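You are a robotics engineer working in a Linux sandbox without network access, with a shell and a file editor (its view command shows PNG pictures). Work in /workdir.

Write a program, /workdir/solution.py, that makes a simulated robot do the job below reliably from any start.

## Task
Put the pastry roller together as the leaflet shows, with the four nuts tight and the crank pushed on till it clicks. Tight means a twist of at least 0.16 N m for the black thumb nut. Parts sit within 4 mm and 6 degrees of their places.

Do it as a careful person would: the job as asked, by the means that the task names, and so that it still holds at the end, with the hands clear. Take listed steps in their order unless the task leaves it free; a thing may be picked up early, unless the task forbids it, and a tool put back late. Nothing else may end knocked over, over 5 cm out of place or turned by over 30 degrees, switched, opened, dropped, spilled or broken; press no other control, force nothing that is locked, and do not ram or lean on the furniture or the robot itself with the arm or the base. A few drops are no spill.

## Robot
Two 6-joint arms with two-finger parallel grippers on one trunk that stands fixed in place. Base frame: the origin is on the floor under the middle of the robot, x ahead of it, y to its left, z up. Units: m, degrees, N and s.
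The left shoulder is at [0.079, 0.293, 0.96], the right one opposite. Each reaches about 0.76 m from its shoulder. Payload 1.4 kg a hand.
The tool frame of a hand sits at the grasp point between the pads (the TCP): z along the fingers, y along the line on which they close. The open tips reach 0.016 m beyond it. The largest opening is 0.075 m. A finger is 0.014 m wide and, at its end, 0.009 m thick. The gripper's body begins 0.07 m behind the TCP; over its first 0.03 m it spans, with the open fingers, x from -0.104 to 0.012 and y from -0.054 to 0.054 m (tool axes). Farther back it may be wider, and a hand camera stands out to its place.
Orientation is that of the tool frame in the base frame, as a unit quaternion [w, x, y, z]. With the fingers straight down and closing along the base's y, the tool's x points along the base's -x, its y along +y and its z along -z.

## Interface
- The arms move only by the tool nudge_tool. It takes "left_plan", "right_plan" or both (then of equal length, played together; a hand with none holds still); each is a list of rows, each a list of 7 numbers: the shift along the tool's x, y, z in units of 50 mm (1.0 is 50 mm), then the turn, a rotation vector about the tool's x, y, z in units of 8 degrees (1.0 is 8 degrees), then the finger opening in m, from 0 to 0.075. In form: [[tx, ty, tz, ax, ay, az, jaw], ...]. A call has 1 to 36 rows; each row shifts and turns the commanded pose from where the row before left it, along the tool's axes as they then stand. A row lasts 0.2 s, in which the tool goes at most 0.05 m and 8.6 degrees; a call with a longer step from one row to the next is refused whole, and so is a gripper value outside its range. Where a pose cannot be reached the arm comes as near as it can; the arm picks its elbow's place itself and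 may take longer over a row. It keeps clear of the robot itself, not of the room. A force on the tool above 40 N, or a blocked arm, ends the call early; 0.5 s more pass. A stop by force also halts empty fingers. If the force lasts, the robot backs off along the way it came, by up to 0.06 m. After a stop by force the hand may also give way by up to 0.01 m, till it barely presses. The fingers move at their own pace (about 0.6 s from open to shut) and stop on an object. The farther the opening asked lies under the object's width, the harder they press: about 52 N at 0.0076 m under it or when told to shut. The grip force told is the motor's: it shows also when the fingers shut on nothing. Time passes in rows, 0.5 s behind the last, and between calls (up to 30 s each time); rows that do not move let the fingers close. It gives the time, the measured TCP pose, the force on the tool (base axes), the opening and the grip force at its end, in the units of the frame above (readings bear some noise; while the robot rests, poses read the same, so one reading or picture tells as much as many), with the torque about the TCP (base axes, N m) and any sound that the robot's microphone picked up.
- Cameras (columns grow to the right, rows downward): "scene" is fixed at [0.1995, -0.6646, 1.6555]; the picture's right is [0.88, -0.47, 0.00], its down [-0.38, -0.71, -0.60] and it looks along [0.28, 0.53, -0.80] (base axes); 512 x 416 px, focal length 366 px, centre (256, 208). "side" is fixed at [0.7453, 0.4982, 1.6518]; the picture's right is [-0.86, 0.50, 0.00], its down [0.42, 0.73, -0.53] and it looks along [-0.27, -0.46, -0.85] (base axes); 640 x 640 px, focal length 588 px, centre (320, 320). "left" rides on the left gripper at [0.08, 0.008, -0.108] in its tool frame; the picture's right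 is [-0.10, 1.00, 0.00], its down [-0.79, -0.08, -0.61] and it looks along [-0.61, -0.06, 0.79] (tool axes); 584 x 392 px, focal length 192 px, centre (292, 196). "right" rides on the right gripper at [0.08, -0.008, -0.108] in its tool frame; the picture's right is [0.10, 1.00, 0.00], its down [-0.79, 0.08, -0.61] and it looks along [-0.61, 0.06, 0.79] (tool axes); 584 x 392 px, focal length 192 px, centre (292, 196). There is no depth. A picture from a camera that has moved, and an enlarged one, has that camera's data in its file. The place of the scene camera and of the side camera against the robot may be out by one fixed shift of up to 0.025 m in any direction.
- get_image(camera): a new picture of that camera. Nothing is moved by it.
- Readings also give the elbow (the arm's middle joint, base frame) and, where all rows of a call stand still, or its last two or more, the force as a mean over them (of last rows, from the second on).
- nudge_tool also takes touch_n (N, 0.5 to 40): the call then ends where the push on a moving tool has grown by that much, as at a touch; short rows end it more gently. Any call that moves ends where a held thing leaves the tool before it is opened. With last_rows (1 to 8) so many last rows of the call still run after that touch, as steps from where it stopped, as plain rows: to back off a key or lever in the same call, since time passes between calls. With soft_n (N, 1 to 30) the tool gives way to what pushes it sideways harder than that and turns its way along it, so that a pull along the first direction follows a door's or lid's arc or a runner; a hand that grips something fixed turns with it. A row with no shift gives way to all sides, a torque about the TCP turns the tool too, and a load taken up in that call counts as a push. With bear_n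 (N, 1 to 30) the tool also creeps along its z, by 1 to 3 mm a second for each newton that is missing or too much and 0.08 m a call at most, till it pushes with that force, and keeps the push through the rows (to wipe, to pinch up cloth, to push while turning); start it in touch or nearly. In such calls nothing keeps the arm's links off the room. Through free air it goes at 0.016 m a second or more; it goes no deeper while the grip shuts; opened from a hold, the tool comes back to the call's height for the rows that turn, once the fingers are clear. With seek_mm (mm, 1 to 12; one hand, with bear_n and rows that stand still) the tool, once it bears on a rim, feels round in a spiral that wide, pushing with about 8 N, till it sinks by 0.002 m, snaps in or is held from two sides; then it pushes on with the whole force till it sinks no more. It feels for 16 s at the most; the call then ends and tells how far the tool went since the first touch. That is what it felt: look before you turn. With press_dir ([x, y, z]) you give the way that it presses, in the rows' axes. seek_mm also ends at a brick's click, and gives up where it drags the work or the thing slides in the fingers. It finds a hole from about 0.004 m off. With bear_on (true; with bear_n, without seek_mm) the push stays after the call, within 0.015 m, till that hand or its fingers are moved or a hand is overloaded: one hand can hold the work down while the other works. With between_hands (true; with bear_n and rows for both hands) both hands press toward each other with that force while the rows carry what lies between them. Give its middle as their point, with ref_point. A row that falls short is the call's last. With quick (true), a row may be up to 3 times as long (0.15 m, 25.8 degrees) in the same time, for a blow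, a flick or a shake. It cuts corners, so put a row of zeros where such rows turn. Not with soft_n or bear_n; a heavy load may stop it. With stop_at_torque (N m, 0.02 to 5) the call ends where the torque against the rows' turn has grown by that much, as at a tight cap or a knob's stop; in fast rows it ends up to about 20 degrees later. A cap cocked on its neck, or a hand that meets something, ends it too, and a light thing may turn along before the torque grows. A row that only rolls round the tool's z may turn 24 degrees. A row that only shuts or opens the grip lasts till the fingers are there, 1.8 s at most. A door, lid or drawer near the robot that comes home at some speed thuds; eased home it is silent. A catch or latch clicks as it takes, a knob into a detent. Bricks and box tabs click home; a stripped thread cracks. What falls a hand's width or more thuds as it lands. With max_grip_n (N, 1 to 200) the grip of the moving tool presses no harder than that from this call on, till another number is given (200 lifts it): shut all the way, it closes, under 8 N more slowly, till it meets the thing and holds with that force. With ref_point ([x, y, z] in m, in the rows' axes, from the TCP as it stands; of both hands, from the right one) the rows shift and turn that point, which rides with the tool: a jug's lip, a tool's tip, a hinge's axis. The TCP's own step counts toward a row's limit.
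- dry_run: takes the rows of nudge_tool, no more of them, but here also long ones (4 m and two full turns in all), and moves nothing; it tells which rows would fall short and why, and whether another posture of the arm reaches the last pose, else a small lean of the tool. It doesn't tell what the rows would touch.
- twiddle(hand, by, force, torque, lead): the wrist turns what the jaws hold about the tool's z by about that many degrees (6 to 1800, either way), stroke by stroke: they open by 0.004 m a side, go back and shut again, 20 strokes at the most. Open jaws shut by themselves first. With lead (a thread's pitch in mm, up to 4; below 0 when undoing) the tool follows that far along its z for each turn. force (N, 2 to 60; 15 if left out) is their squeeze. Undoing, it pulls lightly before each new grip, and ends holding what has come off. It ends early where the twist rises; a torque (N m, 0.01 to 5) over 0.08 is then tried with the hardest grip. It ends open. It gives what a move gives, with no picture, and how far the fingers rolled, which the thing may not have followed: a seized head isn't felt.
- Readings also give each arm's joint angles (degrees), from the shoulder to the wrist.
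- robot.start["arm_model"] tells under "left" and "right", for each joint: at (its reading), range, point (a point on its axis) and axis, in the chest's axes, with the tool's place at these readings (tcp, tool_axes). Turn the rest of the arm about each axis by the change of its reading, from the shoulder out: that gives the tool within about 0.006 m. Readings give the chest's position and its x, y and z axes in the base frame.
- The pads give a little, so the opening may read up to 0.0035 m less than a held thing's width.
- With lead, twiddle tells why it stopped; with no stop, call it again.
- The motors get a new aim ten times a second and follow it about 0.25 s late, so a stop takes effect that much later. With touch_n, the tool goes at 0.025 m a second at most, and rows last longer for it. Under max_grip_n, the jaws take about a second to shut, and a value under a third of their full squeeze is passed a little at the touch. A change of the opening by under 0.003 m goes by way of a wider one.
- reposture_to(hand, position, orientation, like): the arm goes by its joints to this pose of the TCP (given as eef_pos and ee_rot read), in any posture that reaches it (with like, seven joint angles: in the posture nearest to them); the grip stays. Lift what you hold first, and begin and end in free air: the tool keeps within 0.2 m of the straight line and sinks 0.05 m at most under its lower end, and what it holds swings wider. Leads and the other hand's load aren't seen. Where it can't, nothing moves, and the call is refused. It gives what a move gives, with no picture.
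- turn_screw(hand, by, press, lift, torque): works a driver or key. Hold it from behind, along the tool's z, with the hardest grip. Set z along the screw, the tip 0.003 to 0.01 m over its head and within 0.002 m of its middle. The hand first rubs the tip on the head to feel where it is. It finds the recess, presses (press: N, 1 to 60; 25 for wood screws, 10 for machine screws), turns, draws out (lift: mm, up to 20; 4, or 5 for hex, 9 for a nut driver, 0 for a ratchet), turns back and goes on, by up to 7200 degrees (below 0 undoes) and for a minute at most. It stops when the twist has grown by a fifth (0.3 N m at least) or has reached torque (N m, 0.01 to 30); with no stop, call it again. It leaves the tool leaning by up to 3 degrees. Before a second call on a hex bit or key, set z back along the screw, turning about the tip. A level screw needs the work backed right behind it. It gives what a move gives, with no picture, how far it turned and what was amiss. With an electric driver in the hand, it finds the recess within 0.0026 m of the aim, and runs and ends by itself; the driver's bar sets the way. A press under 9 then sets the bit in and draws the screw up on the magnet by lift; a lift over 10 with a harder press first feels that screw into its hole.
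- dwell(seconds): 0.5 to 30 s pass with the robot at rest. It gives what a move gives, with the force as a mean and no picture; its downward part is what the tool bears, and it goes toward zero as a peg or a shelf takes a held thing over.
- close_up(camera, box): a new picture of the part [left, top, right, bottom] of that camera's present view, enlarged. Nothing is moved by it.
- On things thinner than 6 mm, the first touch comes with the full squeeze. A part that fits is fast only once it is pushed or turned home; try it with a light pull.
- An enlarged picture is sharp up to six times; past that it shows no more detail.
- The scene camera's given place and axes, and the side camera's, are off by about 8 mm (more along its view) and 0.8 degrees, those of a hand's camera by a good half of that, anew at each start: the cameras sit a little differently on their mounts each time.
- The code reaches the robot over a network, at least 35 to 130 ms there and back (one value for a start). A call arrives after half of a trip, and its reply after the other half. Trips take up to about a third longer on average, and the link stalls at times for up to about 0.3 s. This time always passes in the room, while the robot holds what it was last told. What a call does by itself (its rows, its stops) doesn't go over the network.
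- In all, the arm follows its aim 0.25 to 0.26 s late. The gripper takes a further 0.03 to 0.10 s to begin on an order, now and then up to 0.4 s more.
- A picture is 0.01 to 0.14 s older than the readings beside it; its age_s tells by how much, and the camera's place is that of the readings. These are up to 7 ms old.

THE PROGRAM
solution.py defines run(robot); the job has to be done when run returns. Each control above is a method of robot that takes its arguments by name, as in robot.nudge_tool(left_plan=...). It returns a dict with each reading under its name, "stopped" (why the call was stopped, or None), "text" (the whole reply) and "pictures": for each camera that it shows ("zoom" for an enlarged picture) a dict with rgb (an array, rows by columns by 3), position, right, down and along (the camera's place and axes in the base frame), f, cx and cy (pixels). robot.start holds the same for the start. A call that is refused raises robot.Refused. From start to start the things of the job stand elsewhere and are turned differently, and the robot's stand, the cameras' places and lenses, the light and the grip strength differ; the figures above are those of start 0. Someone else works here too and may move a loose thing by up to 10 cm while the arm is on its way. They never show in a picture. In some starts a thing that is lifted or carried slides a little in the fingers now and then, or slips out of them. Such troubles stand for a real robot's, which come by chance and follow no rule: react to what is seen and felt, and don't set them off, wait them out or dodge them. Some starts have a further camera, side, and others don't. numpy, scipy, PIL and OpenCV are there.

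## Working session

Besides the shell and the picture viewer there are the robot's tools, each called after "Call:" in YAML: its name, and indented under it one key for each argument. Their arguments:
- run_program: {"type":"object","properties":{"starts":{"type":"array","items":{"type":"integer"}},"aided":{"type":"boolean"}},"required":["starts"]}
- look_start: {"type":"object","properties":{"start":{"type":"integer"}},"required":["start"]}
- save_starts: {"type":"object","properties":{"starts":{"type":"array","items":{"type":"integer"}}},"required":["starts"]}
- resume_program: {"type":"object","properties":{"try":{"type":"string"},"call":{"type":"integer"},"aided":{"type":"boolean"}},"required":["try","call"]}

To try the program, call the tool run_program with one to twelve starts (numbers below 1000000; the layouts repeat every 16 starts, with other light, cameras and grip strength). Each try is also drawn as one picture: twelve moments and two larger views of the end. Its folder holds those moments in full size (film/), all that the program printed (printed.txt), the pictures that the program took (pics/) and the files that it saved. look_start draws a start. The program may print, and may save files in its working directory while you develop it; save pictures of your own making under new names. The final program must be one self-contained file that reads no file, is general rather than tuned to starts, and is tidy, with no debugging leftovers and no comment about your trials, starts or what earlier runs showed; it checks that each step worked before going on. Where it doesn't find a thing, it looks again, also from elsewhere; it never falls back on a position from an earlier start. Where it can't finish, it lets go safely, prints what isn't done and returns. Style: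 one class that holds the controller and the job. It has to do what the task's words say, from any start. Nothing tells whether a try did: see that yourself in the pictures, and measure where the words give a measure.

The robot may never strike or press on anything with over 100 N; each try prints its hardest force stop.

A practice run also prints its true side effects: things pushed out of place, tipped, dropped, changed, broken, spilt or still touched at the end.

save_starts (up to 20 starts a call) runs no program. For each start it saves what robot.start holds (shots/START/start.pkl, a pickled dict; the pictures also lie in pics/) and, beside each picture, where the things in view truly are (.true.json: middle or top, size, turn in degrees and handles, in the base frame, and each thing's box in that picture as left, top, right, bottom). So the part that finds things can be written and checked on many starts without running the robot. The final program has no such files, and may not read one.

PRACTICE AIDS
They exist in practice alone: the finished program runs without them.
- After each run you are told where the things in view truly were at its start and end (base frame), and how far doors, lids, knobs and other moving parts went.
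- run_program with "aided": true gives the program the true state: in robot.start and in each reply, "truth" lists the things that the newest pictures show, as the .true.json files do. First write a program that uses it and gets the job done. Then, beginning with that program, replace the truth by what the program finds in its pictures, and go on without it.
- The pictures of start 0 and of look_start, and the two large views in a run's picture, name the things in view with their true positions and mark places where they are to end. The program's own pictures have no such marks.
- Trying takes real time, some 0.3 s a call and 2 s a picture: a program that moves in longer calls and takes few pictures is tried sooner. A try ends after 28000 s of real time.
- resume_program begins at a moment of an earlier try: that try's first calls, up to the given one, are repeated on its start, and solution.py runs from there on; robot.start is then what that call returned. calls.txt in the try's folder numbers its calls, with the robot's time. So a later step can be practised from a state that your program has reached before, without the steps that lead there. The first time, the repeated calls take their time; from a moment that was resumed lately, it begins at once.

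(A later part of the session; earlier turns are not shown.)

```bash
cd /workdir && ls && wc -l src/*.py dev/*.py | tail -40 && df -h . | tail -1 && free -m
```

```text
__pycache__
dev
mk.sh
mont.py
pics
runs
shots
solution.py
src
src_bak1
src_bak2
start0
v
    23 dev/h2.py
    49 dev/h3.py
    25 dev/j1.py
     9 dev/j2.py
    24 dev/j3.py
    12 dev/kin0.py
    11 dev/lay.py
    91 dev/lib0.py
     4 dev/mks.py
    16 dev/n1.py
    38 dev/off.py
    12 dev/ov1.py
     7 dev/p0.py
    36 dev/p1.py
    17 dev/p2.py
    19 dev/p3.py
     6 dev/p4.py
    11 dev/p5.py
     7 dev/p6.py
     8 dev/q1.py
     8 dev/r1.py
    12 dev/r2.py
     6 dev/r3.py
    18 dev/r4.py
    10 dev/r5.py
     6 dev/r6.py
    11 dev/r7.py
    25 dev/r8.py
     7 dev/sh.py
     8 dev/showlog.py
     9 dev/t1.py
    10 dev/t2.py
     5 dev/t3.py
     8 dev/t4.py
    14 dev/t5.py
    34 dev/t6.py
   128 dev/vis0.py
   131 dev/wrap.py
    10 dev/x1.py
  5667 total
/dev/vda        252G  2.1G   80G   3% /
               total        used        free      shared  buff/cache   available
Mem:            3987         204        3880          13          49        3782
Swap:              0           0           0
```

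```bash
cd /workdir && cat src/a_geo.py src/b_shape.py
```

```text
"""Puts the pastry roller together.

Every part is a small edge model that is fitted to the hand cameras' pictures.  The machine's
base doubles as the target on which the arms calibrate themselves.  Poses are 4 x 4 matrices in
metres, angles are in degrees, and the drawings of the parts are in millimetres.
"""
from contextlib import suppress
from itertools import chain
from types import SimpleNamespace as Record

import cv2
import numpy as np
from scipy.spatial import ConvexHull
from scipy.spatial.transform import Rotation

MM = 1e-3
X, Y, Z = range(3)
EX, EY, EZ = AXES = np.eye(3)
SIDE = {"left": 1, "right": -1}
norm = np.linalg.norm


# ------------------------------------------------------------------------------------ geometry

def unit(v):
    return v / (norm(v, axis=-1, keepdims=True) + 1e-12)


def shift(x=0.0, y=0.0, z=0.0):
    offset = np.stack(np.broadcast_arrays(x, y, z), -1)
    pose = np.tile(np.eye(4), offset.shape[:-1] + (1, 1))
    pose[..., :3, 3] = offset
    return pose


def turn(axis, degrees):
    angle = np.radians(degrees)
    pose = np.tile(np.eye(4), np.shape(angle) + (1, 1))
    i, j = (axis + 1) % 3, (axis + 2) % 3
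    pose[..., i, i] = pose[..., j, j] = np.cos(angle)
    pose[..., j, i], pose[..., i, j] = np.sin(angle), -np.sin(angle)
    return pose


def inv(pose):
    return np.linalg.inv(pose)


def origin(pose):
    return pose[..., :3, 3]


def act(pose, points):
    return points @ np.swapaxes(pose[..., :3, :3], -1, -2) + pose[..., None, :3, 3]


def twist(x):
    """The pose that belongs to a shift and a rotation vector in degrees."""
    x = np.asarray(x, float)
    pose = shift(x[..., 0], x[..., 1], x[..., 2])
    spin = Rotation.from_rotvec(x[..., 3:].reshape(-1, 3), degrees=True)
    pose[..., :3, :3] = spin.as_matrix().reshape(x.shape[:-1] + (3, 3))
    return pose


def untwist(pose):
    spin = Rotation.from_matrix(pose[..., :3, :3].reshape(-1, 3, 3)).as_rotvec(degrees=True)
    return np.concatenate([origin(pose), spin.reshape(pose.shape[:-2] + (3,))], -1)


def apart(a, b):
    """The distance and the angle between two poses."""
    x = untwist(inv(a) @ b)
    return norm(x[..., :3], axis=-1), norm(x[..., 3:], axis=-1)


def miss(a, b, way=np.zeros(3)):
    """One measure (m) for the gap between two poses; it counts little along the given way."""
    gap, way = origin(a - b), unit(way)
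    return np.hypot(norm(gap - 0.7 * way * (gap @ way)), 0.03 * np.radians(apart(a, b)[1]))


def between(a, b, fractions):
    return a @ twist(np.outer(fractions, untwist(inv(a) @ b)))


def spiral(width, count, turns=3):
    """Shifts in the x-y plane that circle out to the width and back."""
    phase = np.linspace(0, np.pi, count)
    radius = width * np.sin(phase)
    return shift(radius * np.cos(2 * turns * phase), radius * np.sin(2 * turns * phase))


def scatter(radius, spacing):
    """Points that cover a disc evenly, from its middle outward; the middle comes twice."""
    k = np.r_[0, np.arange((2 * radius / spacing) ** 2)]
    return spacing / 2 * np.sqrt(k)[:, None] * turn(Z, 137.5 * k)[:, :2, 0]


def heading(pose):
    return np.degrees(np.arctan2(pose[..., 1, 0], pose[..., 0, 0]))


def around(pose, radius):
    """The square area (x0, x1, y0, y1) around a pose."""
    return (origin(pose)[:2, None] + [-radius, radius]).ravel()


def grid(*axes):
    return [a.ravel() for a in np.meshgrid(*axes, indexing="ij")]


def spread(shifts, turns, pose=np.eye(4), pivot=np.zeros(3)):
    """The covariance of a pose in its own axes, from deviations (mm, degrees) in outer axes."""
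    back = np.kron(np.eye(2), pose[:3, :3].T)
    back[:3, 3:] = np.radians(np.cross(pivot, pose[:3, :3]).T)
    return back @ np.diag(np.r_[np.ones(3) * shifts * MM, np.ones(3) * turns] ** 2) @ back.T


def ramp(value, none, full):
    return np.clip((value - none) / (full - none), 0, 1)


# ---------------------------------------------------------------------------------- kinematics

SHOULDER = {hand: np.array([0.06, 0.3 * side, 0.96]) for hand, side in SIDE.items()}
HIP, UPPER_ARM, FOREARM, WRIST, ELBOW_BEND = 0.02, 0.264, 0.2522, 0.074, 13.76
FLANGE_TO_TCP = shift(0.044, 0, 0.1663)
JOINT_LOW = np.array([-115, -80, 24, -87, -87, -117])
JOINT_HIGH = np.array([115, 116, 170, 87, 87, 117])
OVERRUN = np.array([2, 2, 5, 0.5, 0.5, 0.5])    # how far an aim may lie beyond these limits


def link_pitches(q):
    return np.cumsum(q[..., 1:4], -1) - [0, ELBOW_BEND, 0]


def friction(q):
    """How far each joint trails its aim; at the shoulder that grows with the arm's reach."""
    moment = np.abs(np.sin(np.radians(link_pitches(q))) @ [0.54, 0.315, 0.072])
    return np.array([0.2, 0.16 + moment, 0.48, 0.31, 0.33, 0.3])


def forward(hand, q):
    """The tool's pose, the elbow and the wrist for the joint angles q."""
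    swing = shift(*SHOULDER[hand]) @ turn(Z, q[..., 0]) @ shift(HIP)
    links = swing[..., None, :, :] @ turn(Y, link_pitches(q))
    lengths = np.array([[UPPER_ARM], [FOREARM], [WRIST]])
    joints = origin(swing)[..., None, :] + np.cumsum(links[..., :3, 2] * lengths, -2)
    flange = links[..., 2, :, :] @ turn(X, q[..., 4]) @ turn(Z, q[..., 5])
    flange[..., :3, 3] = joints[..., 2, :]
    return flange @ FLANGE_TO_TCP, joints[..., 0, :], joints[..., 1, :]


def to_polar(q):
    """Joint angles as swing, the wrist's radius and height, pitch and the last two joints."""
    pitch = link_pitches(q)
    radius = np.sin(np.radians(pitch[..., :2])) @ [UPPER_ARM, FOREARM]
    height = np.cos(np.radians(pitch[..., :2])) @ [UPPER_ARM, FOREARM]
    return np.stack([q[..., 0], radius, height, pitch[..., 2], q[..., 4], q[..., 5]], -1)


def from_polar(p):
    swing, radius, height, pitch, lean, roll = np.moveaxis(p, -1, 0)
    fold = (radius ** 2 + height ** 2 - UPPER_ARM ** 2 - FOREARM ** 2) / (2 * UPPER_ARM * FOREARM)
    fold = np.arccos(np.clip(fold, -1, 1))
    shoulder = np.degrees(np.arctan2(radius, height)
                          - np.arctan2(FOREARM * np.sin(fold), UPPER_ARM + FOREARM * np.cos(fold)))
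    elbow = np.degrees(fold) + ELBOW_BEND
    return np.stack([swing, shoulder, elbow, pitch - shoulder - elbow, lean, roll], -1)


def backward(hand, pose):
    """The joint angles for a pose of the tool; beyond the joints' limits if it is out of reach."""
    flange = pose @ inv(FLANGE_TO_TCP)
    x, y, z = np.moveaxis(origin(flange) - SHOULDER[hand], -1, 0)
    swing = np.degrees(np.arctan2(y, x))
    m = turn(Z, -swing) @ flange
    pitch = np.arctan2(m[..., 0, 2], m[..., 2, 2]) % (2 * np.pi)
    lean = np.arcsin(np.clip(-m[..., 1, 2], -1, 1))
    roll = np.arctan2(m[..., 1, 0], m[..., 1, 1])
    return from_polar(np.stack([swing, np.hypot(x, y) - HIP - WRIST * np.sin(pitch),
                                z - WRIST * np.cos(pitch), *np.degrees([pitch, lean, roll])], -1))


def slack(q):
    """How far the tightest joint is from its limit."""
    return np.minimum(q - JOINT_LOW, JOINT_HIGH - q).min(-1)


def leeway(q):
    """The slack of the joints; an arm that is almost stretched out has little."""
    return np.minimum(slack(q), (q[..., 2] - 28) / 2)


def hanging(yaw, pitch=0.0, roll=0.0):
    """A tool that points down, then leans away from its camera's side by the pitch."""
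    return turn(Z, yaw) @ turn(Y, 180 - np.asarray(pitch)) @ turn(X, roll)


# An arm's errors: joint offsets, sag of three links, place of its foot, place of its tool.
ARM_ERRORS = np.r_[0.7, 1.0, 1.5, 2.5, 1.7, 2.2, 0.4, 0.4, 0.4,
                   7 * MM, 4 * MM, 4 * MM, 0.6, 0.8, 0.5, 3 * MM, 3 * MM, 3 * MM, 0.4, 0.4, 0.4]


def joint_errors(q, errors):
    sag = errors[..., 6:9] * np.sin(np.radians(link_pitches(q)))
    return errors[..., :6] + sag @ np.eye(6)[1:4]


def foot_error(hand, errors):
    return shift(*SHOULDER[hand]) @ twist(errors[..., 9:15]) @ shift(*-SHOULDER[hand])


def true_pose(hand, q, errors):
    tool = forward(hand, q + joint_errors(q, errors))[0]
    return foot_error(hand, errors) @ tool @ twist(errors[..., 15:])


def true_joints(hand, pose, errors):
    q = backward(hand, inv(foot_error(hand, errors)) @ pose @ inv(twist(errors[15:])))
    return q - joint_errors(q - errors[:6], errors)


# -------------------------------------------------------------------------------------- shapes
# A shape has edges (point, tangent, the normals of two faces, radius of a rod's outline),
# convex solids, and spots of paint (point, normal, colour).

GREEN, GOLD, WHITE, RED, BLACK, STEEL, RIDGED, TIN = range(8)


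def piece(edges=(), solids=(), paint=()):
    return Record(edges=list(edges), solids=list(solids), paint=list(paint))


def join(*pieces):
    return piece(*(sum((getattr(p, key) for p in pieces), []) for key in vars(piece())))


def lines(points, face=EZ, other=None, radius=0.0, step=2.5):
    points, edges = np.array(points, float), []
        count = max(1, round(norm(b - a) / step))
        edges += [np.r_[a + (b - a) * (k + 0.5) / count, unit(b - a), face,
                        face if other is None else other, radius] for k in range(count)]
    return piece(edges)


def rectangle(x0, x1, y0, y1, z, step=2.5):
    return lines([(x0, y0, z), (x1, y0, z), (x1, y1, z), (x0, y1, z), (x0, y0, z)], step=step)


def spokes(axis, count):
    angle = np.arange(count)[:, None] * 2 * np.pi / count
    return np.roll(np.abs(axis), 1) * np.cos(angle) + np.roll(np.abs(axis), 2) * np.sin(angle)


def ring(centre, face, radius, rim=False):
    return piece([np.r_[centre + radius * d, np.cross(face, d), face, d if rim else face, 0]
                  for d in spokes(face, max(12, round(2.2 * radius)))])


def spots(points, normal, colour):
    return piece(paint=[np.r_[p, normal, colour] for p in points])


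def box(low, high, colour=None, step=2.5):
    """A box; its edges are left out if the step is None."""
    ends = np.array([low, high], float)
    pieces = [piece(solids=[np.stack(grid(*ends.T), 1)])]
    for axis in range(3):
        u, v = (axis + 1) % 3, (axis + 2) % 3
        for i, j in zip(*grid((0, 1), (0, 1))) if step else ():
            edge = ends.copy()
            edge[:, u], edge[:, v] = ends[i, u], ends[j, v]
            pieces.append(lines(edge, AXES[u] * (2 * i - 1), AXES[v] * (2 * j - 1), step=step))
        for i in (0, 1) if colour is not None else ():
            where = [[i] if k == axis else (0.15, 0.38, 0.62, 0.85) if extent > 50 else (0.2, 0.8)
                     for k, extent in enumerate(ends[1] - ends[0])]
            pieces.append(spots(ends[0] + np.stack(grid(*where), 1) * (ends[1] - ends[0]),
                                AXES[axis] * (2 * i - 1), colour))
    return join(*pieces)


def rod(a, b, radius, colour=None, ends=(True, True), step=2.5):
    a, b = np.array(a, float), np.array(b, float)
    axis = unit(b - a)
    around = spokes(axis, 10)
    pieces = [piece(solids=[np.r_[a + radius * around, b + radius * around]])]
    pieces += [lines([a, b], np.zeros(3), radius=r, step=step) for r in (radius, -radius) if step]
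    for end, face, drawn in zip((a, b), (-axis, axis), ends):
        if drawn:
            pieces.append(ring(end, face, radius, rim=True))
        if drawn and colour is not None:
            pieces.append(spots(end + 0.7 * radius * around, face, colour))
    if colour is not None:
        pieces += [spots([a + (b - a) * k + radius * d for k in (0.3, 0.7)], d, colour)
                   for d in around]
    return join(*pieces)


def shape(*pieces, rounded=False, **facts):
    whole = join(*pieces)
    edges, paint = np.reshape(whole.edges, (-1, 13)), np.reshape(whole.paint, (-1, 7))
    edges[:, [0, 1, 2, 12]] *= MM
    paint[:, :3] *= MM
    solids = [np.array(corners, float) * MM for corners in whole.solids]
    planes = [np.resize(np.unique(ConvexHull(corners).equations.round(6), axis=0), (12, 4))
              for corners in solids]
    return Record(edges=edges, paint=paint, solids=solids, planes=np.reshape(planes, (-1, 12, 4)),
                  corners=np.concatenate(solids or [edges[:, :3]]),
                  skin=skin(solids, 7 * MM) if solids else None, rounded=rounded, **facts)


def combined(bodies):
    """The edges and solids of several bodies, each in its pose, as one body."""
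    edges = [np.c_[act(pose, body.edges[:, :3]),
                   (body.edges[:, 3:12].reshape(-1, 3) @ pose[:3, :3].T).reshape(-1, 9),
                   body.edges[:, 12]] for body, pose in bodies]
    return Record(edges=np.concatenate(edges), rounded=False,
                  planes=np.concatenate([body.planes @ inv(pose) for body, pose in bodies]))


def skin(solids, step):
    """Points all over the surface of some solids."""
    points = []
    for corners in solids:
        for a, b, c in corners[ConvexHull(corners).simplices]:
            count = int(np.ceil(max(norm(a - b), norm(b - c), norm(c - a)) / step))
            u, v = grid(*[np.linspace(0, 1, count + 1)] * 2)
            points.append((a + np.outer(u, b - a) + np.outer(v, c - a))[u + v < 1.001])
    points = np.concatenate(points)
    first = np.unique(np.round(points / step), axis=0, return_index=True)[1]
    return np.concatenate([points[first], *solids])


STUDS = [(x, y) for x in (70, -70) for y in (28, -28)]
PLATE_TOP, STUD_TOP = 15, 145
FRAMES = {"pan": (45.2, 110.8), "feed table": (-109.2, -46.3)}


def base_shape():
    pieces = [box((-94.6, -114.8, 2), (94.6, 114.8, PLATE_TOP), step=5),
              spots(zip(*grid((-85, -30, 30, 65), (-102, -20, 20, 102), [PLATE_TOP])), EZ, GREEN)]
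    for x, y in STUDS:
        pieces += [rod((x, y, PLATE_TOP), (x, y, STUD_TOP - 1), 3.95, ends=(False, False), step=7),
                   ring(np.array([x, y, STUD_TOP]), EZ, 3)]
    for y0, y1 in FRAMES.values():
        pieces += [rectangle(-58.6, 58.6, y0, y1, 19.8, step=7),
                   rectangle(-56.1, 56.1, y0 + 2.5, y1 - 2.5, 19.8, step=7)]
    arrow = [(-3.5, -105.3), (3.5, -105.3), (3.5, -78.1), (9.4, -78.1), (0, -54.2), (-9.4, -78.1),
             (-3.5, -78.1), (-3.5, -105.3)]
    pieces += [lines([(78.2 + x, y, 16) for x, y in arrow]),
               spots([(78.2, y, 16) for y in range(-98, -62, 5)], EZ, GOLD)]
    return shape(*pieces, anchor=(0, 0, PLATE_TOP, GREEN), period=360, grain=8)


def block_shape(height, colour, grooves):
    pieces = [box((-11, -40, 0), (11, 40, height), colour)]
    for z, face in ((0, -EZ), (height, EZ)):
        pieces += [ring(np.array([0, y, z]), face, 5) for y in (28, -28)]
        if z in grooves:
            pieces[0].edges = [e for e in pieces[0].edges if abs(e[1]) > 6.6 or e[2] != z]
            pieces += [lines([(-11, y, z), (11, y, z)], face) for y in (6.6, -6.6)]
            pieces += [lines([(11 * side, 6.6 * np.cos(a), z - 6.6 * np.sin(a) * face[2])
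                              for a in np.linspace(0, np.pi, 7)], EX * side, face)
                       for side in (1, -1)]
    return shape(*pieces, anchor=(0, 14, height / 2, colour), period=180, grain=4)


def roller_shape(end):
    return shape(rod((-56, 0, 0), (56, 0, 0), 19.4, STEEL),
                 rod((56, 0, 0), (end, 0, 0), 6, ends=(False, True), step=1.2),
                 rod((-84, 0, 0), (-56, 0, 0), 6, ends=(False, False)),
                 rod((-95, 0, 0), (-84, 0, 0), 20.8, WHITE),
                 anchor=(-89.5, 0, 0, RIDGED), period=360, grain=5)


def nut_shape():
    return shape(rod((0, 0, 6), (0, 0, 18), 13.2, BLACK, step=2),
                 rod((0, 0, 0), (0, 0, 6), 8.5, ends=(True, False)),
                 ring(18 * EZ, EZ, 4.3), ring(0 * EZ, -EZ, 4.3),
                 anchor=(0, 0, 11, BLACK), period=0, grain=3)


def crank_shape():
    return shape(rod((0, 0, 0), (20, 0, 0), 12.8, STEEL), ring(0 * EX, -EX, 6.3),
                 box((14, 11, -8), (20, 58, 8)),
                 rod((30, 50, 0), (58, 50, 0), 11, BLACK, ends=(False, False), step=1.5),
                 rod((20, 50, 0), (65, 50, 0), 8, ends=(False, True), step=None),
                 anchor=(44, 50, 0, BLACK), period=360, grain=4)


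def pan_shape():
    walls = [((-54, -27, 0), (54, -24, 25.5)), ((-54, 24, 0), (54, 27, 25.5)),
             ((-54, -27, 0), (-51, 27, 25.5)), ((51, -27, 0), (54, 27, 25.5))]
    outside = box((-53.8, -26.8, 0.5), (53.8, 26.8, 25), GOLD)
    rim = np.array([(-51, -24, 25), (51, -24, 25), (51, 24, 25), (-51, 24, 25), (-51, -24, 25)])
    return shape(piece(outside.edges, paint=outside.paint),
                 *[lines([a, b], EZ, np.cross(EZ, unit(b - a))) for a, b in zip(rim, rim[1:])],
                 *[box(low, high, step=None) for low, high in walls],
                 rounded=True, anchor=(0, 0, 13, GOLD), period=180, grain=5)


def feed_table_shape():
    return shape(box((-54, -27, 0), (-51, 27, 94), step=4), box((51, -27, 0), (54, 27, 94), step=4),
                 box((-51, -27, 76), (51, 27, 79), STEEL, step=4),
                 anchor=(0, 0, 79, STEEL), period=180, grain=6)


TRAY, TRAY_RIM, TRAY_FLOOR = np.array([168.5, 134.5, 0]), 13.5, 4


def tray_shape():
    quarter, angle = grid(np.arange(4), (0.01, 30, 60, 89.99))
    outs = turn(Z, 90 * quarter + angle)[:, :3, 0]
    middles, pieces = np.sign(outs) * (TRAY - 18), []
    for k in range(len(outs)):
        middle, out = middles[[k - 1, k]], outs[[k - 1, k]]
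        rim, inner, foot = middle + 18 * out + TRAY_RIM * EZ, middle + 15 * out, middle + 14 * out
        face = unit(out.sum(0))
        pieces += [lines(rim, EZ, face, step=8), lines(inner + TRAY_RIM * EZ, EZ, -face, step=8),
                   lines(foot, face, -EZ, step=8),
                   spots(np.linspace(*rim - 1.5 * out, 2 + int(norm(rim[1] - rim[0]) / 15)), EZ, TIN),
                   piece(solids=[np.r_[rim, foot, inner + TRAY_RIM * EZ, foot - 3 * out]])]
    return shape(*pieces, rounded=True)


SHAPES = {"base": base_shape(), "tray": tray_shape(),
          "cradle": shape(*[box((x - 7, -15, -21), (x + 7, 15, 4), step=None) for x in (68, -68)]),
          "riser": block_shape(40, GREEN, ()),
          "lower bearing": block_shape(20, GOLD, (20,)),
          "middle bearing": block_shape(40, WHITE, (0, 40)),
          "cap": block_shape(20, RED, (0,)),
          "long roller": roller_shape(100), "short roller": roller_shape(82),
          "nut": nut_shape(), "pan": pan_shape(), "feed table": feed_table_shape(),
          "crank": crank_shape()}
BLOCKS = ("riser", "lower bearing", "middle bearing", "cap")


def rests(kind):
    """The ways in which a part can lie on the table, each with the turns that set it upright."""
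    if "roller" in kind:
        return [(shift(z=25 * MM), 0)]
    if kind == "crank":
        return [(shift(z=13 * MM) @ turn(X, angle), 0) for angle in (-2, 182)]
    ways = [(np.eye(4), 0), (turn(X, 90), 1), (turn(X, 180), 2), (turn(Y, 90), 2)]
    if kind in FRAMES:
        ways.insert(1, (ways.pop()[0], 1))
    if kind in ("riser", "middle bearing"):
        del ways[2]
    if kind == "nut":
        del ways[3]
    return [(shift(z=-act(way, SHAPES[kind].corners)[:, 2].min()) @ way, turns) for way, turns in ways]


# The outline of a finger as the hand's camera sees it; y counts from the pad.
FINGER_OUTLINE = [(7, 21.6, -44.4), (7, 17.7, -35), (7, 13.3, -24.5), (7, 8.3, -12.5),
                  (7, 7.2, -8.9), (7, 5.6, 0.2), (7, 4.2, 8.3), (7, 2.6, 16.8), (7, 0.1, 16),
                  (-3.9, 0.3, 17.6), (-7.5, 0.2, 13.1), (-11.5, 0.2, 8.6), (-17.1, 0.2, 2.7),
                  (-23.8, 0.6, -5.2), (-30.7, 1.2, -12.2), (-38.7, 1.7, -21.4), (-43.9, 2.1, -26.9)]
# Its sections: z, the x of its back, its thickness.
FINGER_SECTIONS = [(16, -7, 9), (-14, -37, 9.5), (-60, -104, 27)]
FINGER = shape(*[piece(solids=[[(x, y, z) for z, back, thick in FINGER_SECTIONS[k:k + 2]
                                for x in (7, back) for y in (0, thick)]]) for k in (0, 1)])
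PALM = shape(box((-104, -54, -100), (12, 54, -60), step=None),
             rod((-44, 0, -260), (-44, 0, -100), 42, ends=(False, False), step=None),
             box((68, -24, -132), (101, 24, -98), step=None),
             box((0, -15, -150), (68, 15, -112), step=None))
PALM_SKIN = np.r_[skin(PALM.solids, 18 * MM),
                  np.stack(grid(np.linspace(-104, 12, 18), np.linspace(-54, 54, 17), [-59]), 1) * MM]


def finger_poses(gap):
    return [np.diag([1, side, 1, 1]) @ shift(y=gap / 2) for side in (1, -1)]


def hand_skin(gap):
    shut = np.r_[PALM_SKIN, FINGER.skin, FINGER.skin * [1, -1, 1]]
    sides = np.repeat([0, 0.5, -0.5], [len(PALM_SKIN), len(FINGER.skin), len(FINGER.skin)])
    return shut + np.multiply.outer(gap, np.outer(sides, EY))


def fingers_shape(gap):
    return shape(*[lines((np.array(FINGER_OUTLINE) + [0, gap / MM / 2, 0]) * [1, side, 1],
                         np.array([0.6, 0, -0.8]), step=1.5) for side in (1, -1)])


# ------------------------------------------------------------------------------ holds and seats

PAD = 9 * MM                                 # from the TCP to the middle of the finger tips


def block_grips(height):
    return [(X, 22, grid([0], (0, 14, -14, 28, -28), height - np.array([15, 12, 8, 4.5, 1, -1.5]))),
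            (Z, height, grid((0, 4.5, -4.5), (15, -15, 31, -31), [height / 2]))]


# How a part can be held: its axis along which the fingers close, its width there, and where.
GRIPS = {"riser": block_grips(40), "middle bearing": block_grips(40),
         "lower bearing": block_grips(20), "cap": block_grips(20),
         "long roller": [(Y, 38.8, grid((-3, 12, -18), [0], [0]))],
         "short roller": [(Y, 38.8, grid((-3, 12, -18), [0], [0]))],
         "nut": [(Y, 27.6, grid([0], [0], (8, 11.5, 14, 17, 19.5)))],
         "pan": [(Y, 54, grid((0, 20, -20, 38, -38), [0], (12, 17, 22))),
                 (Y, 3, grid((0, 20, -20, 36, -36), (25.5, -25.5), (16, 22)))],
         "feed table": [(Y, 54, grid((0, 20, -20), [0], [77])),
                        (X, 3, grid((52.5, -52.5), (0, 14, -14), (91, 94)))],
         "crank": [(X, 51, grid([39.5], (50, 53), (0, 3))), (X, 20, grid([10], [0], (2, 5))),
                   (Y, 25.6, grid([3.5], [0], [2]))]}


def holds(kind, lying):
    """The tool's poses in a part's frame that hold it from above if it lies in one of the given
    poses, with their widths and costs."""
    poses, widths, costs = [], [], []
    for axis, width, points in GRIPS[kind]:
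        points = np.stack(points, 1) * MM
        index, flip, pitch = grid(np.arange(len(points)), (0, 180), np.arange(0, 360, 7.5))
        frame = (turn(Z, 90), np.eye(4), turn(X, 90))[axis]
        poses.append(shift(*points[index].T) @ frame @ turn(Z, flip) @ turn(Y, pitch) @ shift(z=-PAD))
        widths.append(np.full(len(index), width * MM))
        depths = (act(lying, SHAPES[kind].corners)[..., 2:].max(1) - act(lying, points)[..., 2]).max(0)
        costs.append(norm((points[index] - SHAPES[kind].skin.mean(0))[:, :2], axis=1) / 0.015
                     + 6 * ramp(depths[index], 4.5 * MM, -1.5 * MM) + ramp(depths[index], 12 * MM, 4.5 * MM))
    poses, widths, costs = map(np.concatenate, (poses, widths, costs))
    tools = lying[:, None] @ poses
    usable = ((tools[..., 2, 2] < -0.55) & (np.abs(tools[..., 2, 1]) < 0.3)).any(0)
    if "roller" in kind:
        usable &= poses[:, 2, 2] < 0
    return Record(poses=poses[usable], widths=widths[usable], costs=costs[usable])


def spins(kind):
    """The turns of a round part in its own frame that leave it as it is."""
    if "roller" in kind:
        return turn(X, np.arange(0, 360, 7.5))
    return turn(Z, np.arange(0, 360, 15) if kind == "nut" else [0])


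def twins(kind):
    """All the turns of a part in its own frame that leave it as it is."""
    return turn(Z, [0, 180]) if kind in (*BLOCKS, *FRAMES) else spins(kind)


def seat(kind, x, y, z):
    """A part's place on the base (mm).

    It has all the part's poses there, its way in, the distance at which the part meets a rim if
    it is off, its play at that rim, how far it may sink by itself, and the poses in which it may
    be found after that.
    """
    poses, way_in, rim, play, drop = twins(kind), (STUD_TOP + 8 - z) * EZ, STUD_TOP - z, 2.4, 0
    if kind in BLOCKS:
        drop = min(32, 134 - z)
    elif kind in FRAMES:
        way_in, rim, drop = 20 * EZ, 7, 45
    elif "roller" in kind:
        way_in, rim = way_in + 10 * EZ, 19
    landings = shift(z=np.arange(0, (8 if kind == "nut" else drop) + 3, 6) * MM)
    if kind == "crank":
        poses, way_in, rim, play = turn(X, np.arange(0, 360, 7.5)), 26 * EX, 13, 1.4
        landings = poses[::2]
    pose = shift(x * MM, y * MM, z * MM)
    return Record(kind=kind, pose=pose, poses=pose @ poses, way_in=way_in * MM, rim=rim * MM,
                  play=play * MM, drop=drop * MM, landings=pose @ landings)


NUTS = [seat("nut", x, y, 135) for x, y in STUDS]
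# The first nut of each cap is tried again once the second one is tight.
LEAFLET = [*[seat("riser", x, 0, 15) for x in (70, -70)],
           *[seat("lower bearing", x, 0, 55) for x in (70, -70)], seat("long roller", 0, 0, 75),
           *[seat("middle bearing", x, 0, 75) for x in (70, -70)], seat("short roller", 0, 0, 115),
           *[seat("cap", x, 0, 115) for x in (70, -70)], *NUTS, *NUTS[::2],
           seat("pan", 0, 78, 15), seat("feed table", 0, -77.7, 15), seat("crank", 84, 0, 75)]
```

```bash
cd /workdir && cat src/c_vis.py
```

```text
# -------------------------------------------------------------------------------------- vision
# A picture has rgb, f, centre, the camera's pose, and the planes of the solids that block its view.

def planes_at(body, pose):
    return body.planes @ inv(pose)


def hidden(planes, eye, points):
    """Which points lie behind or deep inside one of the solids."""
    if not len(planes) or not len(points):
        return np.zeros(len(points), bool)
    rate = (planes[..., :3].reshape(-1, 3) @ (points - eye).T).reshape(len(planes), 12, -1)
    rate[np.abs(rate) < 1e-12] = 1e-12
    t = -(planes[..., :3] @ eye + planes[..., 3] + 0.4 * MM)[..., None] / rate
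    enter, leave = np.where(rate < 0, t, 0).max(1), np.where(rate > 0, t, 1).min(1)
    return (enter < leave).any(0)


def project(picture, points):
    local = (points - origin(picture.pose)) @ picture.pose[:3, :3]
    return local[..., :2] / np.maximum(local[..., 2:], 0.01) * picture.f + picture.centre


def inside(picture, pixels, border=3):
    return ((pixels > border) & (pixels < np.array(picture.rgb.shape[1::-1]) - 1 - border)).all(-1)


def outline(body, pose, picture):
    """The points and tangents of the edges that face the camera, in the body's own frame."""
    eye, edges = origin(inv(pose) @ picture.pose), body.edges
    sight, tangent, radius = eye - edges[:, :3], edges[:, 3:6], edges[:, 12:]
    across = np.cross(tangent, sight)
    sine = np.clip(np.abs(radius) / (norm(across, axis=1, keepdims=True) + 1e-9), 0, 0.99)
    across, sight = unit(across), unit(sight)
    points = (edges[:, :3] + across * radius * np.sqrt(1 - sine ** 2)
              + np.cross(across, tangent) * np.abs(radius) * sine)
    faces = (sight[:, None] * edges[:, 6:12].reshape(-1, 2, 3)).sum(2)
    facing = (faces.max(1) > 0.08) & (faces.min(1) < (0.1 if body.rounded else 2))
    seen = (facing | (radius[:, 0] != 0)) & (np.abs((sight * tangent).sum(1)) < 0.97)
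    seen[seen] = ~hidden(body.planes, eye, points[seen])
    return points[seen], tangent[seen]


def in_view(picture, points, blocks=None):
    seen = inside(picture, project(picture, points))
    blocks = picture.blocks if blocks is None else np.concatenate([picture.blocks, blocks])
    seen[seen] = ~hidden(blocks, origin(picture.pose), points[seen])
    return seen


def painted(body, pose, picture):
    """The spots of paint that face the camera."""
    sight = unit(origin(inv(pose) @ picture.pose) - body.paint[:, :3])
    paint = body.paint[(sight * body.paint[:, 3:6]).sum(1) > 0.2]
    return paint[:, :3], paint[:, 6].astype(int)


def sample(image, pixels):
    pixels = pixels.astype(np.float32)
    return cv2.remap(image, pixels[..., 0], pixels[..., 1], cv2.INTER_LINEAR,
                     borderMode=cv2.BORDER_REPLICATE)


def edges_near(picture, pixels, tangents, reach):
    """The offsets and strengths of the strongest picture edges across each model edge."""
    stride = max(1.0, reach / 12)
    steps = np.arange(-np.ceil(reach / stride) - 2, np.ceil(reach / stride) + 3) * stride
    across = pixels[:, None] + steps[:, None] * (tangents[:, ::-1] * [-1, 1])[:, None]
    colours = sum(sample(picture.smooth, across + k * tangents[:, None])
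                  for k in (-1.5, 0, 1.5)) / 3
    slope = norm(colours[:, 2:] - colours[:, :-2], axis=2) / (norm(colours[:, 1:-1], axis=2) + 60)
    before, here, after = slope[:, :-2], slope[:, 1:-1], slope[:, 2:]
    peak = np.where((here > before) & (here >= after) & (here > 0.02), here, 0)
    bend = np.minimum(before - 2 * here + after, -1e-6)
    offsets = steps[2:-2] + stride * np.clip(0.5 * (before - after) / bend, -0.5, 0.5)
    best = np.argsort(-peak, 1)[:, :4]
    peak = np.take_along_axis(peak, best, 1)
    return np.take_along_axis(offsets, best, 1), peak ** 2 / (peak ** 2 + 0.07 ** 2)


def fit(body, pose, pictures, covariance, widths, blocks=None, mean=None):
    """Moves a body till its edges lie on those of the pictures.

    The widths (mm) are the ever narrower bands in which edges are looked for.  Gives the pose, the
    share of the edges that were found, the share that was in view, and the pictures' information.
    """
    mean, stiffness = pose if mean is None else mean, inv(covariance)
    found = Record(pose=pose, score=0.0, share=0.0, information=np.zeros((6, 6)))
    for width in widths:
        bands, found.share = [], 0.0
        for picture in pictures:
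            points, tangents = outline(body, pose, picture)
            seen = in_view(picture, act(pose, points), blocks)
            if seen.sum() < 8:
                continue
            found.share = max(found.share, seen.mean())
            points, tangents = points[seen], tangents[seen]
            pixels = project(picture, act(pose, points))
            along = unit(project(picture, act(pose, points + tangents * MM)) - pixels)
            depth = np.median(act(inv(picture.pose) @ pose, points)[:, 2])
            sigma = max(0.8, width * MM * picture.f / depth)
            offsets, strength = edges_near(picture, pixels, along, 2.5 * sigma + 1)
            across = along[:, ::-1] * [-1, 1]
            bands.append((picture, points, across, (pixels * across).sum(1)[:, None] + offsets,
                          strength, sigma))
        if not bands:
            return found
        for _ in range(4):
            information, pull, support = np.zeros((6, 6)), np.zeros(6), []
            for picture, points, across, goals, strength, sigma in bands:
                to_camera = inv(picture.pose) @ pose
                local = act(to_camera, points)
                miss = goals - (project(picture, act(pose, points)) * across).sum(1)[:, None]
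                votes = strength * np.exp(-0.5 * (miss / sigma) ** 2)
                total = votes.sum(1)
                weight = total / (total + 0.1) / sigma ** 2 / 3
                slope = np.c_[across, -(across * local[:, :2]).sum(1) / local[:, 2]]
                slope = picture.f / local[:, 2:] * slope @ to_camera[:3, :3]
                slope = np.c_[slope, np.radians(np.cross(points, slope))]
                information += slope.T @ (slope * weight[:, None])
                pull += slope.T @ (weight * (votes * miss).sum(1) / (total + 1e-12))
                support.append(votes.max(1))
            pull += stiffness @ untwist(inv(pose) @ mean)
            pose = pose @ twist(np.linalg.solve(information + stiffness, pull))
        found.pose, found.score, found.information = pose, np.concatenate(support).mean(), information
    return found


def locate(body, pose, picture, covariance, blocks):
    """The best of several fits that begin as far around the pose as its covariance suggests."""
    best, deviations = None, np.linalg.cholesky(covariance).T
    for step in np.r_[np.zeros((1, 6)), deviations, -deviations]:
        if best and norm(act(twist(step), body.corners) - body.corners, axis=1).max() < 2.5 * MM:
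            continue
        found = fit(body, pose @ twist(step), [picture], covariance, (3.5, 2, 1.2, 0.7, 0.45),
                    blocks, pose)
        if best is None or found.score > best.score + 0.01:
            best = found
    best.merit = best.score * (0.65 + 0.35 * colour_match(body, best.pose, picture, blocks))
    return best


def colour_maps(picture):
    """How much each pixel looks like each of the parts' colours."""
    if picture.colours is None:
        rgb = picture.smooth / picture.white + 4
        r, g, b = np.moveaxis(rgb, -1, 0)
        bright = rgb.max(-1) / np.percentile(rgb.max(-1), 70)
        pale = rgb.min(-1) / rgb.max(-1)
        rough = cv2.blur(np.abs(bright - cv2.blur(bright, (9, 9))), (11, 11))
        picture.colours = np.stack([
            ramp(g / r, 1.08, 1.3) * ramp(g / b, 0.9, 1.05),
            ramp(g / r - b / g, 0.1, 0.25) * ramp(g / r, 0.5, 0.6) * ramp(g / r, 1.25, 1.1),
            ramp(pale, 0.65, 0.78) * ramp(bright, 0.6, 0.95),
            ramp(r / g, 1.7, 2.1),
            ramp(bright, 0.7, 0.45) * ramp(pale, 0.55, 0.7),
            ramp(pale, 0.5, 0.7),
            ramp(pale, 0.5, 0.7) * ramp(rough, 0.015, 0.045),
            ramp(b / r, 0.7, 1.0)]).astype(np.float32)
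    return picture.colours


def colour_match(body, pose, picture, blocks=None):
    points, colours = painted(body, pose, picture)
    seen = in_view(picture, act(pose, points), blocks)
    if not seen.any():
        return 0.0
    u, v = project(picture, act(pose, points[seen])).round().astype(int).T
    return float(colour_maps(picture)[colours[seen], v, u].mean())


def edge_maps(picture, reach):
    """For eight directions: how strong an edge of that direction lies near each pixel."""
    level = norm(picture.smooth, axis=2) + 60
    dx, dy = (cv2.Sobel(picture.smooth, cv2.CV_32F, *order, ksize=1) for order in ((1, 0), (0, 1)))
    xx, xy, yy = (cv2.GaussianBlur((a * b).sum(2) / level ** 2, (0, 0), 0.8)
                  for a, b in ((dx, dx), (dx, dy), (dy, dy)))
    power, direction = np.hypot(xx - yy, 2 * xy), np.arctan2(2 * xy, xx - yy)
    strength = power / (power + 0.08 ** 2)
    disc = cv2.getStructuringElement(cv2.MORPH_ELLIPSE, (2 * max(1, round(reach / 2)) + 1,) * 2)
    maps = [strength * ramp(-np.cos(direction - k * np.pi / 4), 0.3, 0.9) for k in range(8)]
    return np.stack([cv2.GaussianBlur(cv2.dilate(m.astype(np.float32), disc), (0, 0), reach / 3)
                     for m in maps])


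def open_view(picture):
    """Which pixels the hand leaves free."""
    height, width = picture.rgb.shape[:2]
    v, u = grid(np.arange(2, height, 4), np.arange(2, width, 4))
    rays = np.c_[(np.c_[u, v] - picture.centre) / picture.f, np.ones(len(u))]
    free = ~hidden(picture.blocks, origin(picture.pose), act(picture.pose, rays))
    free = free.reshape(len(range(2, height, 4)), -1).astype(np.uint8)
    return cv2.resize(cv2.erode(free, None), (width, height), interpolation=cv2.INTER_NEAREST) > 0


def sweep(body, rest, picture, area, count):
    """The best few poses of a body that rests as given, anywhere in the area (x0, x1, y0, y1)."""
    grain, colours = body.grain * MM, colour_maps(picture)
    anchor = act(rest, np.array([body.anchor[:3]]) * MM)[0]
    places = np.stack(grid(np.arange(*area[:2], grain), np.arange(*area[2:], grain), anchor[2:]), 1)
    places = places[inside(picture, project(picture, places))]
    u, v = project(picture, places).astype(int).T
    places = places[cv2.blur(colours[body.anchor[3]], (5, 5))[v, u] > 0.35]
    places = places[in_view(picture, places)]
    if not len(places):
        return []
    depth = np.median(norm(places - origin(picture.pose), axis=1))
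    free = open_view(picture)
    edges = np.where(free, edge_maps(picture, max(2.0, grain * picture.f / depth)), 0.3)
    edges, colours = (np.pad(maps, ((0, 0), (1, 1), (1, 1)))
                      for maps in (edges, np.where(free, colours, 0.3)))
    size = norm(act(rest, body.corners)[:, :2] - anchor[:2], axis=1).max()
    period = body.period if abs(rest[2, 2]) > 0.9 else 360
    yaws = np.linspace(0, period, 1 + int(np.radians(period) * size / grain / 1.5), endpoint=False)
    poses = turn(Z, yaws) @ shift(*-anchor) @ rest
    scores = np.zeros((len(places), len(yaws)))
    cells = np.unique(np.floor(places[:, :2] / 0.14), axis=0, return_inverse=True)[1].ravel()
    sketch = Record(**{**vars(body), "edges": body.edges[::len(body.edges) // 110 + 1]})

    def gather(maps, layers, points, where):
        u, v = np.moveaxis(project(picture, where[:, None] + points) + 1.5, -1, 0).astype(int)
        return maps[layers, v.clip(0, maps.shape[1] - 1), u.clip(0, maps.shape[2] - 1)].mean(1)

    for cell in range(cells.max() + 1):
        members = np.flatnonzero(cells == cell)
        middle = places[members].mean(0)
        for k, pose in enumerate(poses):
            if k % (1 + len(poses) // 30) == 0:
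                points, tangents = outline(sketch, shift(*middle) @ pose, picture)
                dabs, hues = painted(body, shift(*middle) @ pose, picture)
            marks, ahead = act(pose, points), act(pose, points + tangents * MM)
            du, dv = (project(picture, middle + ahead) - project(picture, middle + marks)).T
            bins = np.round(np.arctan2(dv, du) * 8 / np.pi).astype(int) % 8
            few = slice(None, None, len(marks) // 10 + 1)
            likely = members[gather(edges, bins[few], marks[few], places[members]) > 0.2]
            if len(likely):
                scores[likely, k] = (gather(edges, bins, marks, places[likely])
                                     * (0.3 + gather(colours, hues, act(pose, dabs), places[likely])))
    best = []
    while len(best) < count and scores.max() > 0.3:
        i, k = np.unravel_index(scores.argmax(), scores.shape)
        best.append(shift(*places[i]) @ poses[k])
        near = norm(places - places[i], axis=1) < max(0.02, 0.45 * min(size, 0.08))
        alike = np.abs((yaws - yaws[k] + period / 2) % max(period, 1) - period / 2) < 35
        scores[np.ix_(near, alike)] = 0
    return best
```

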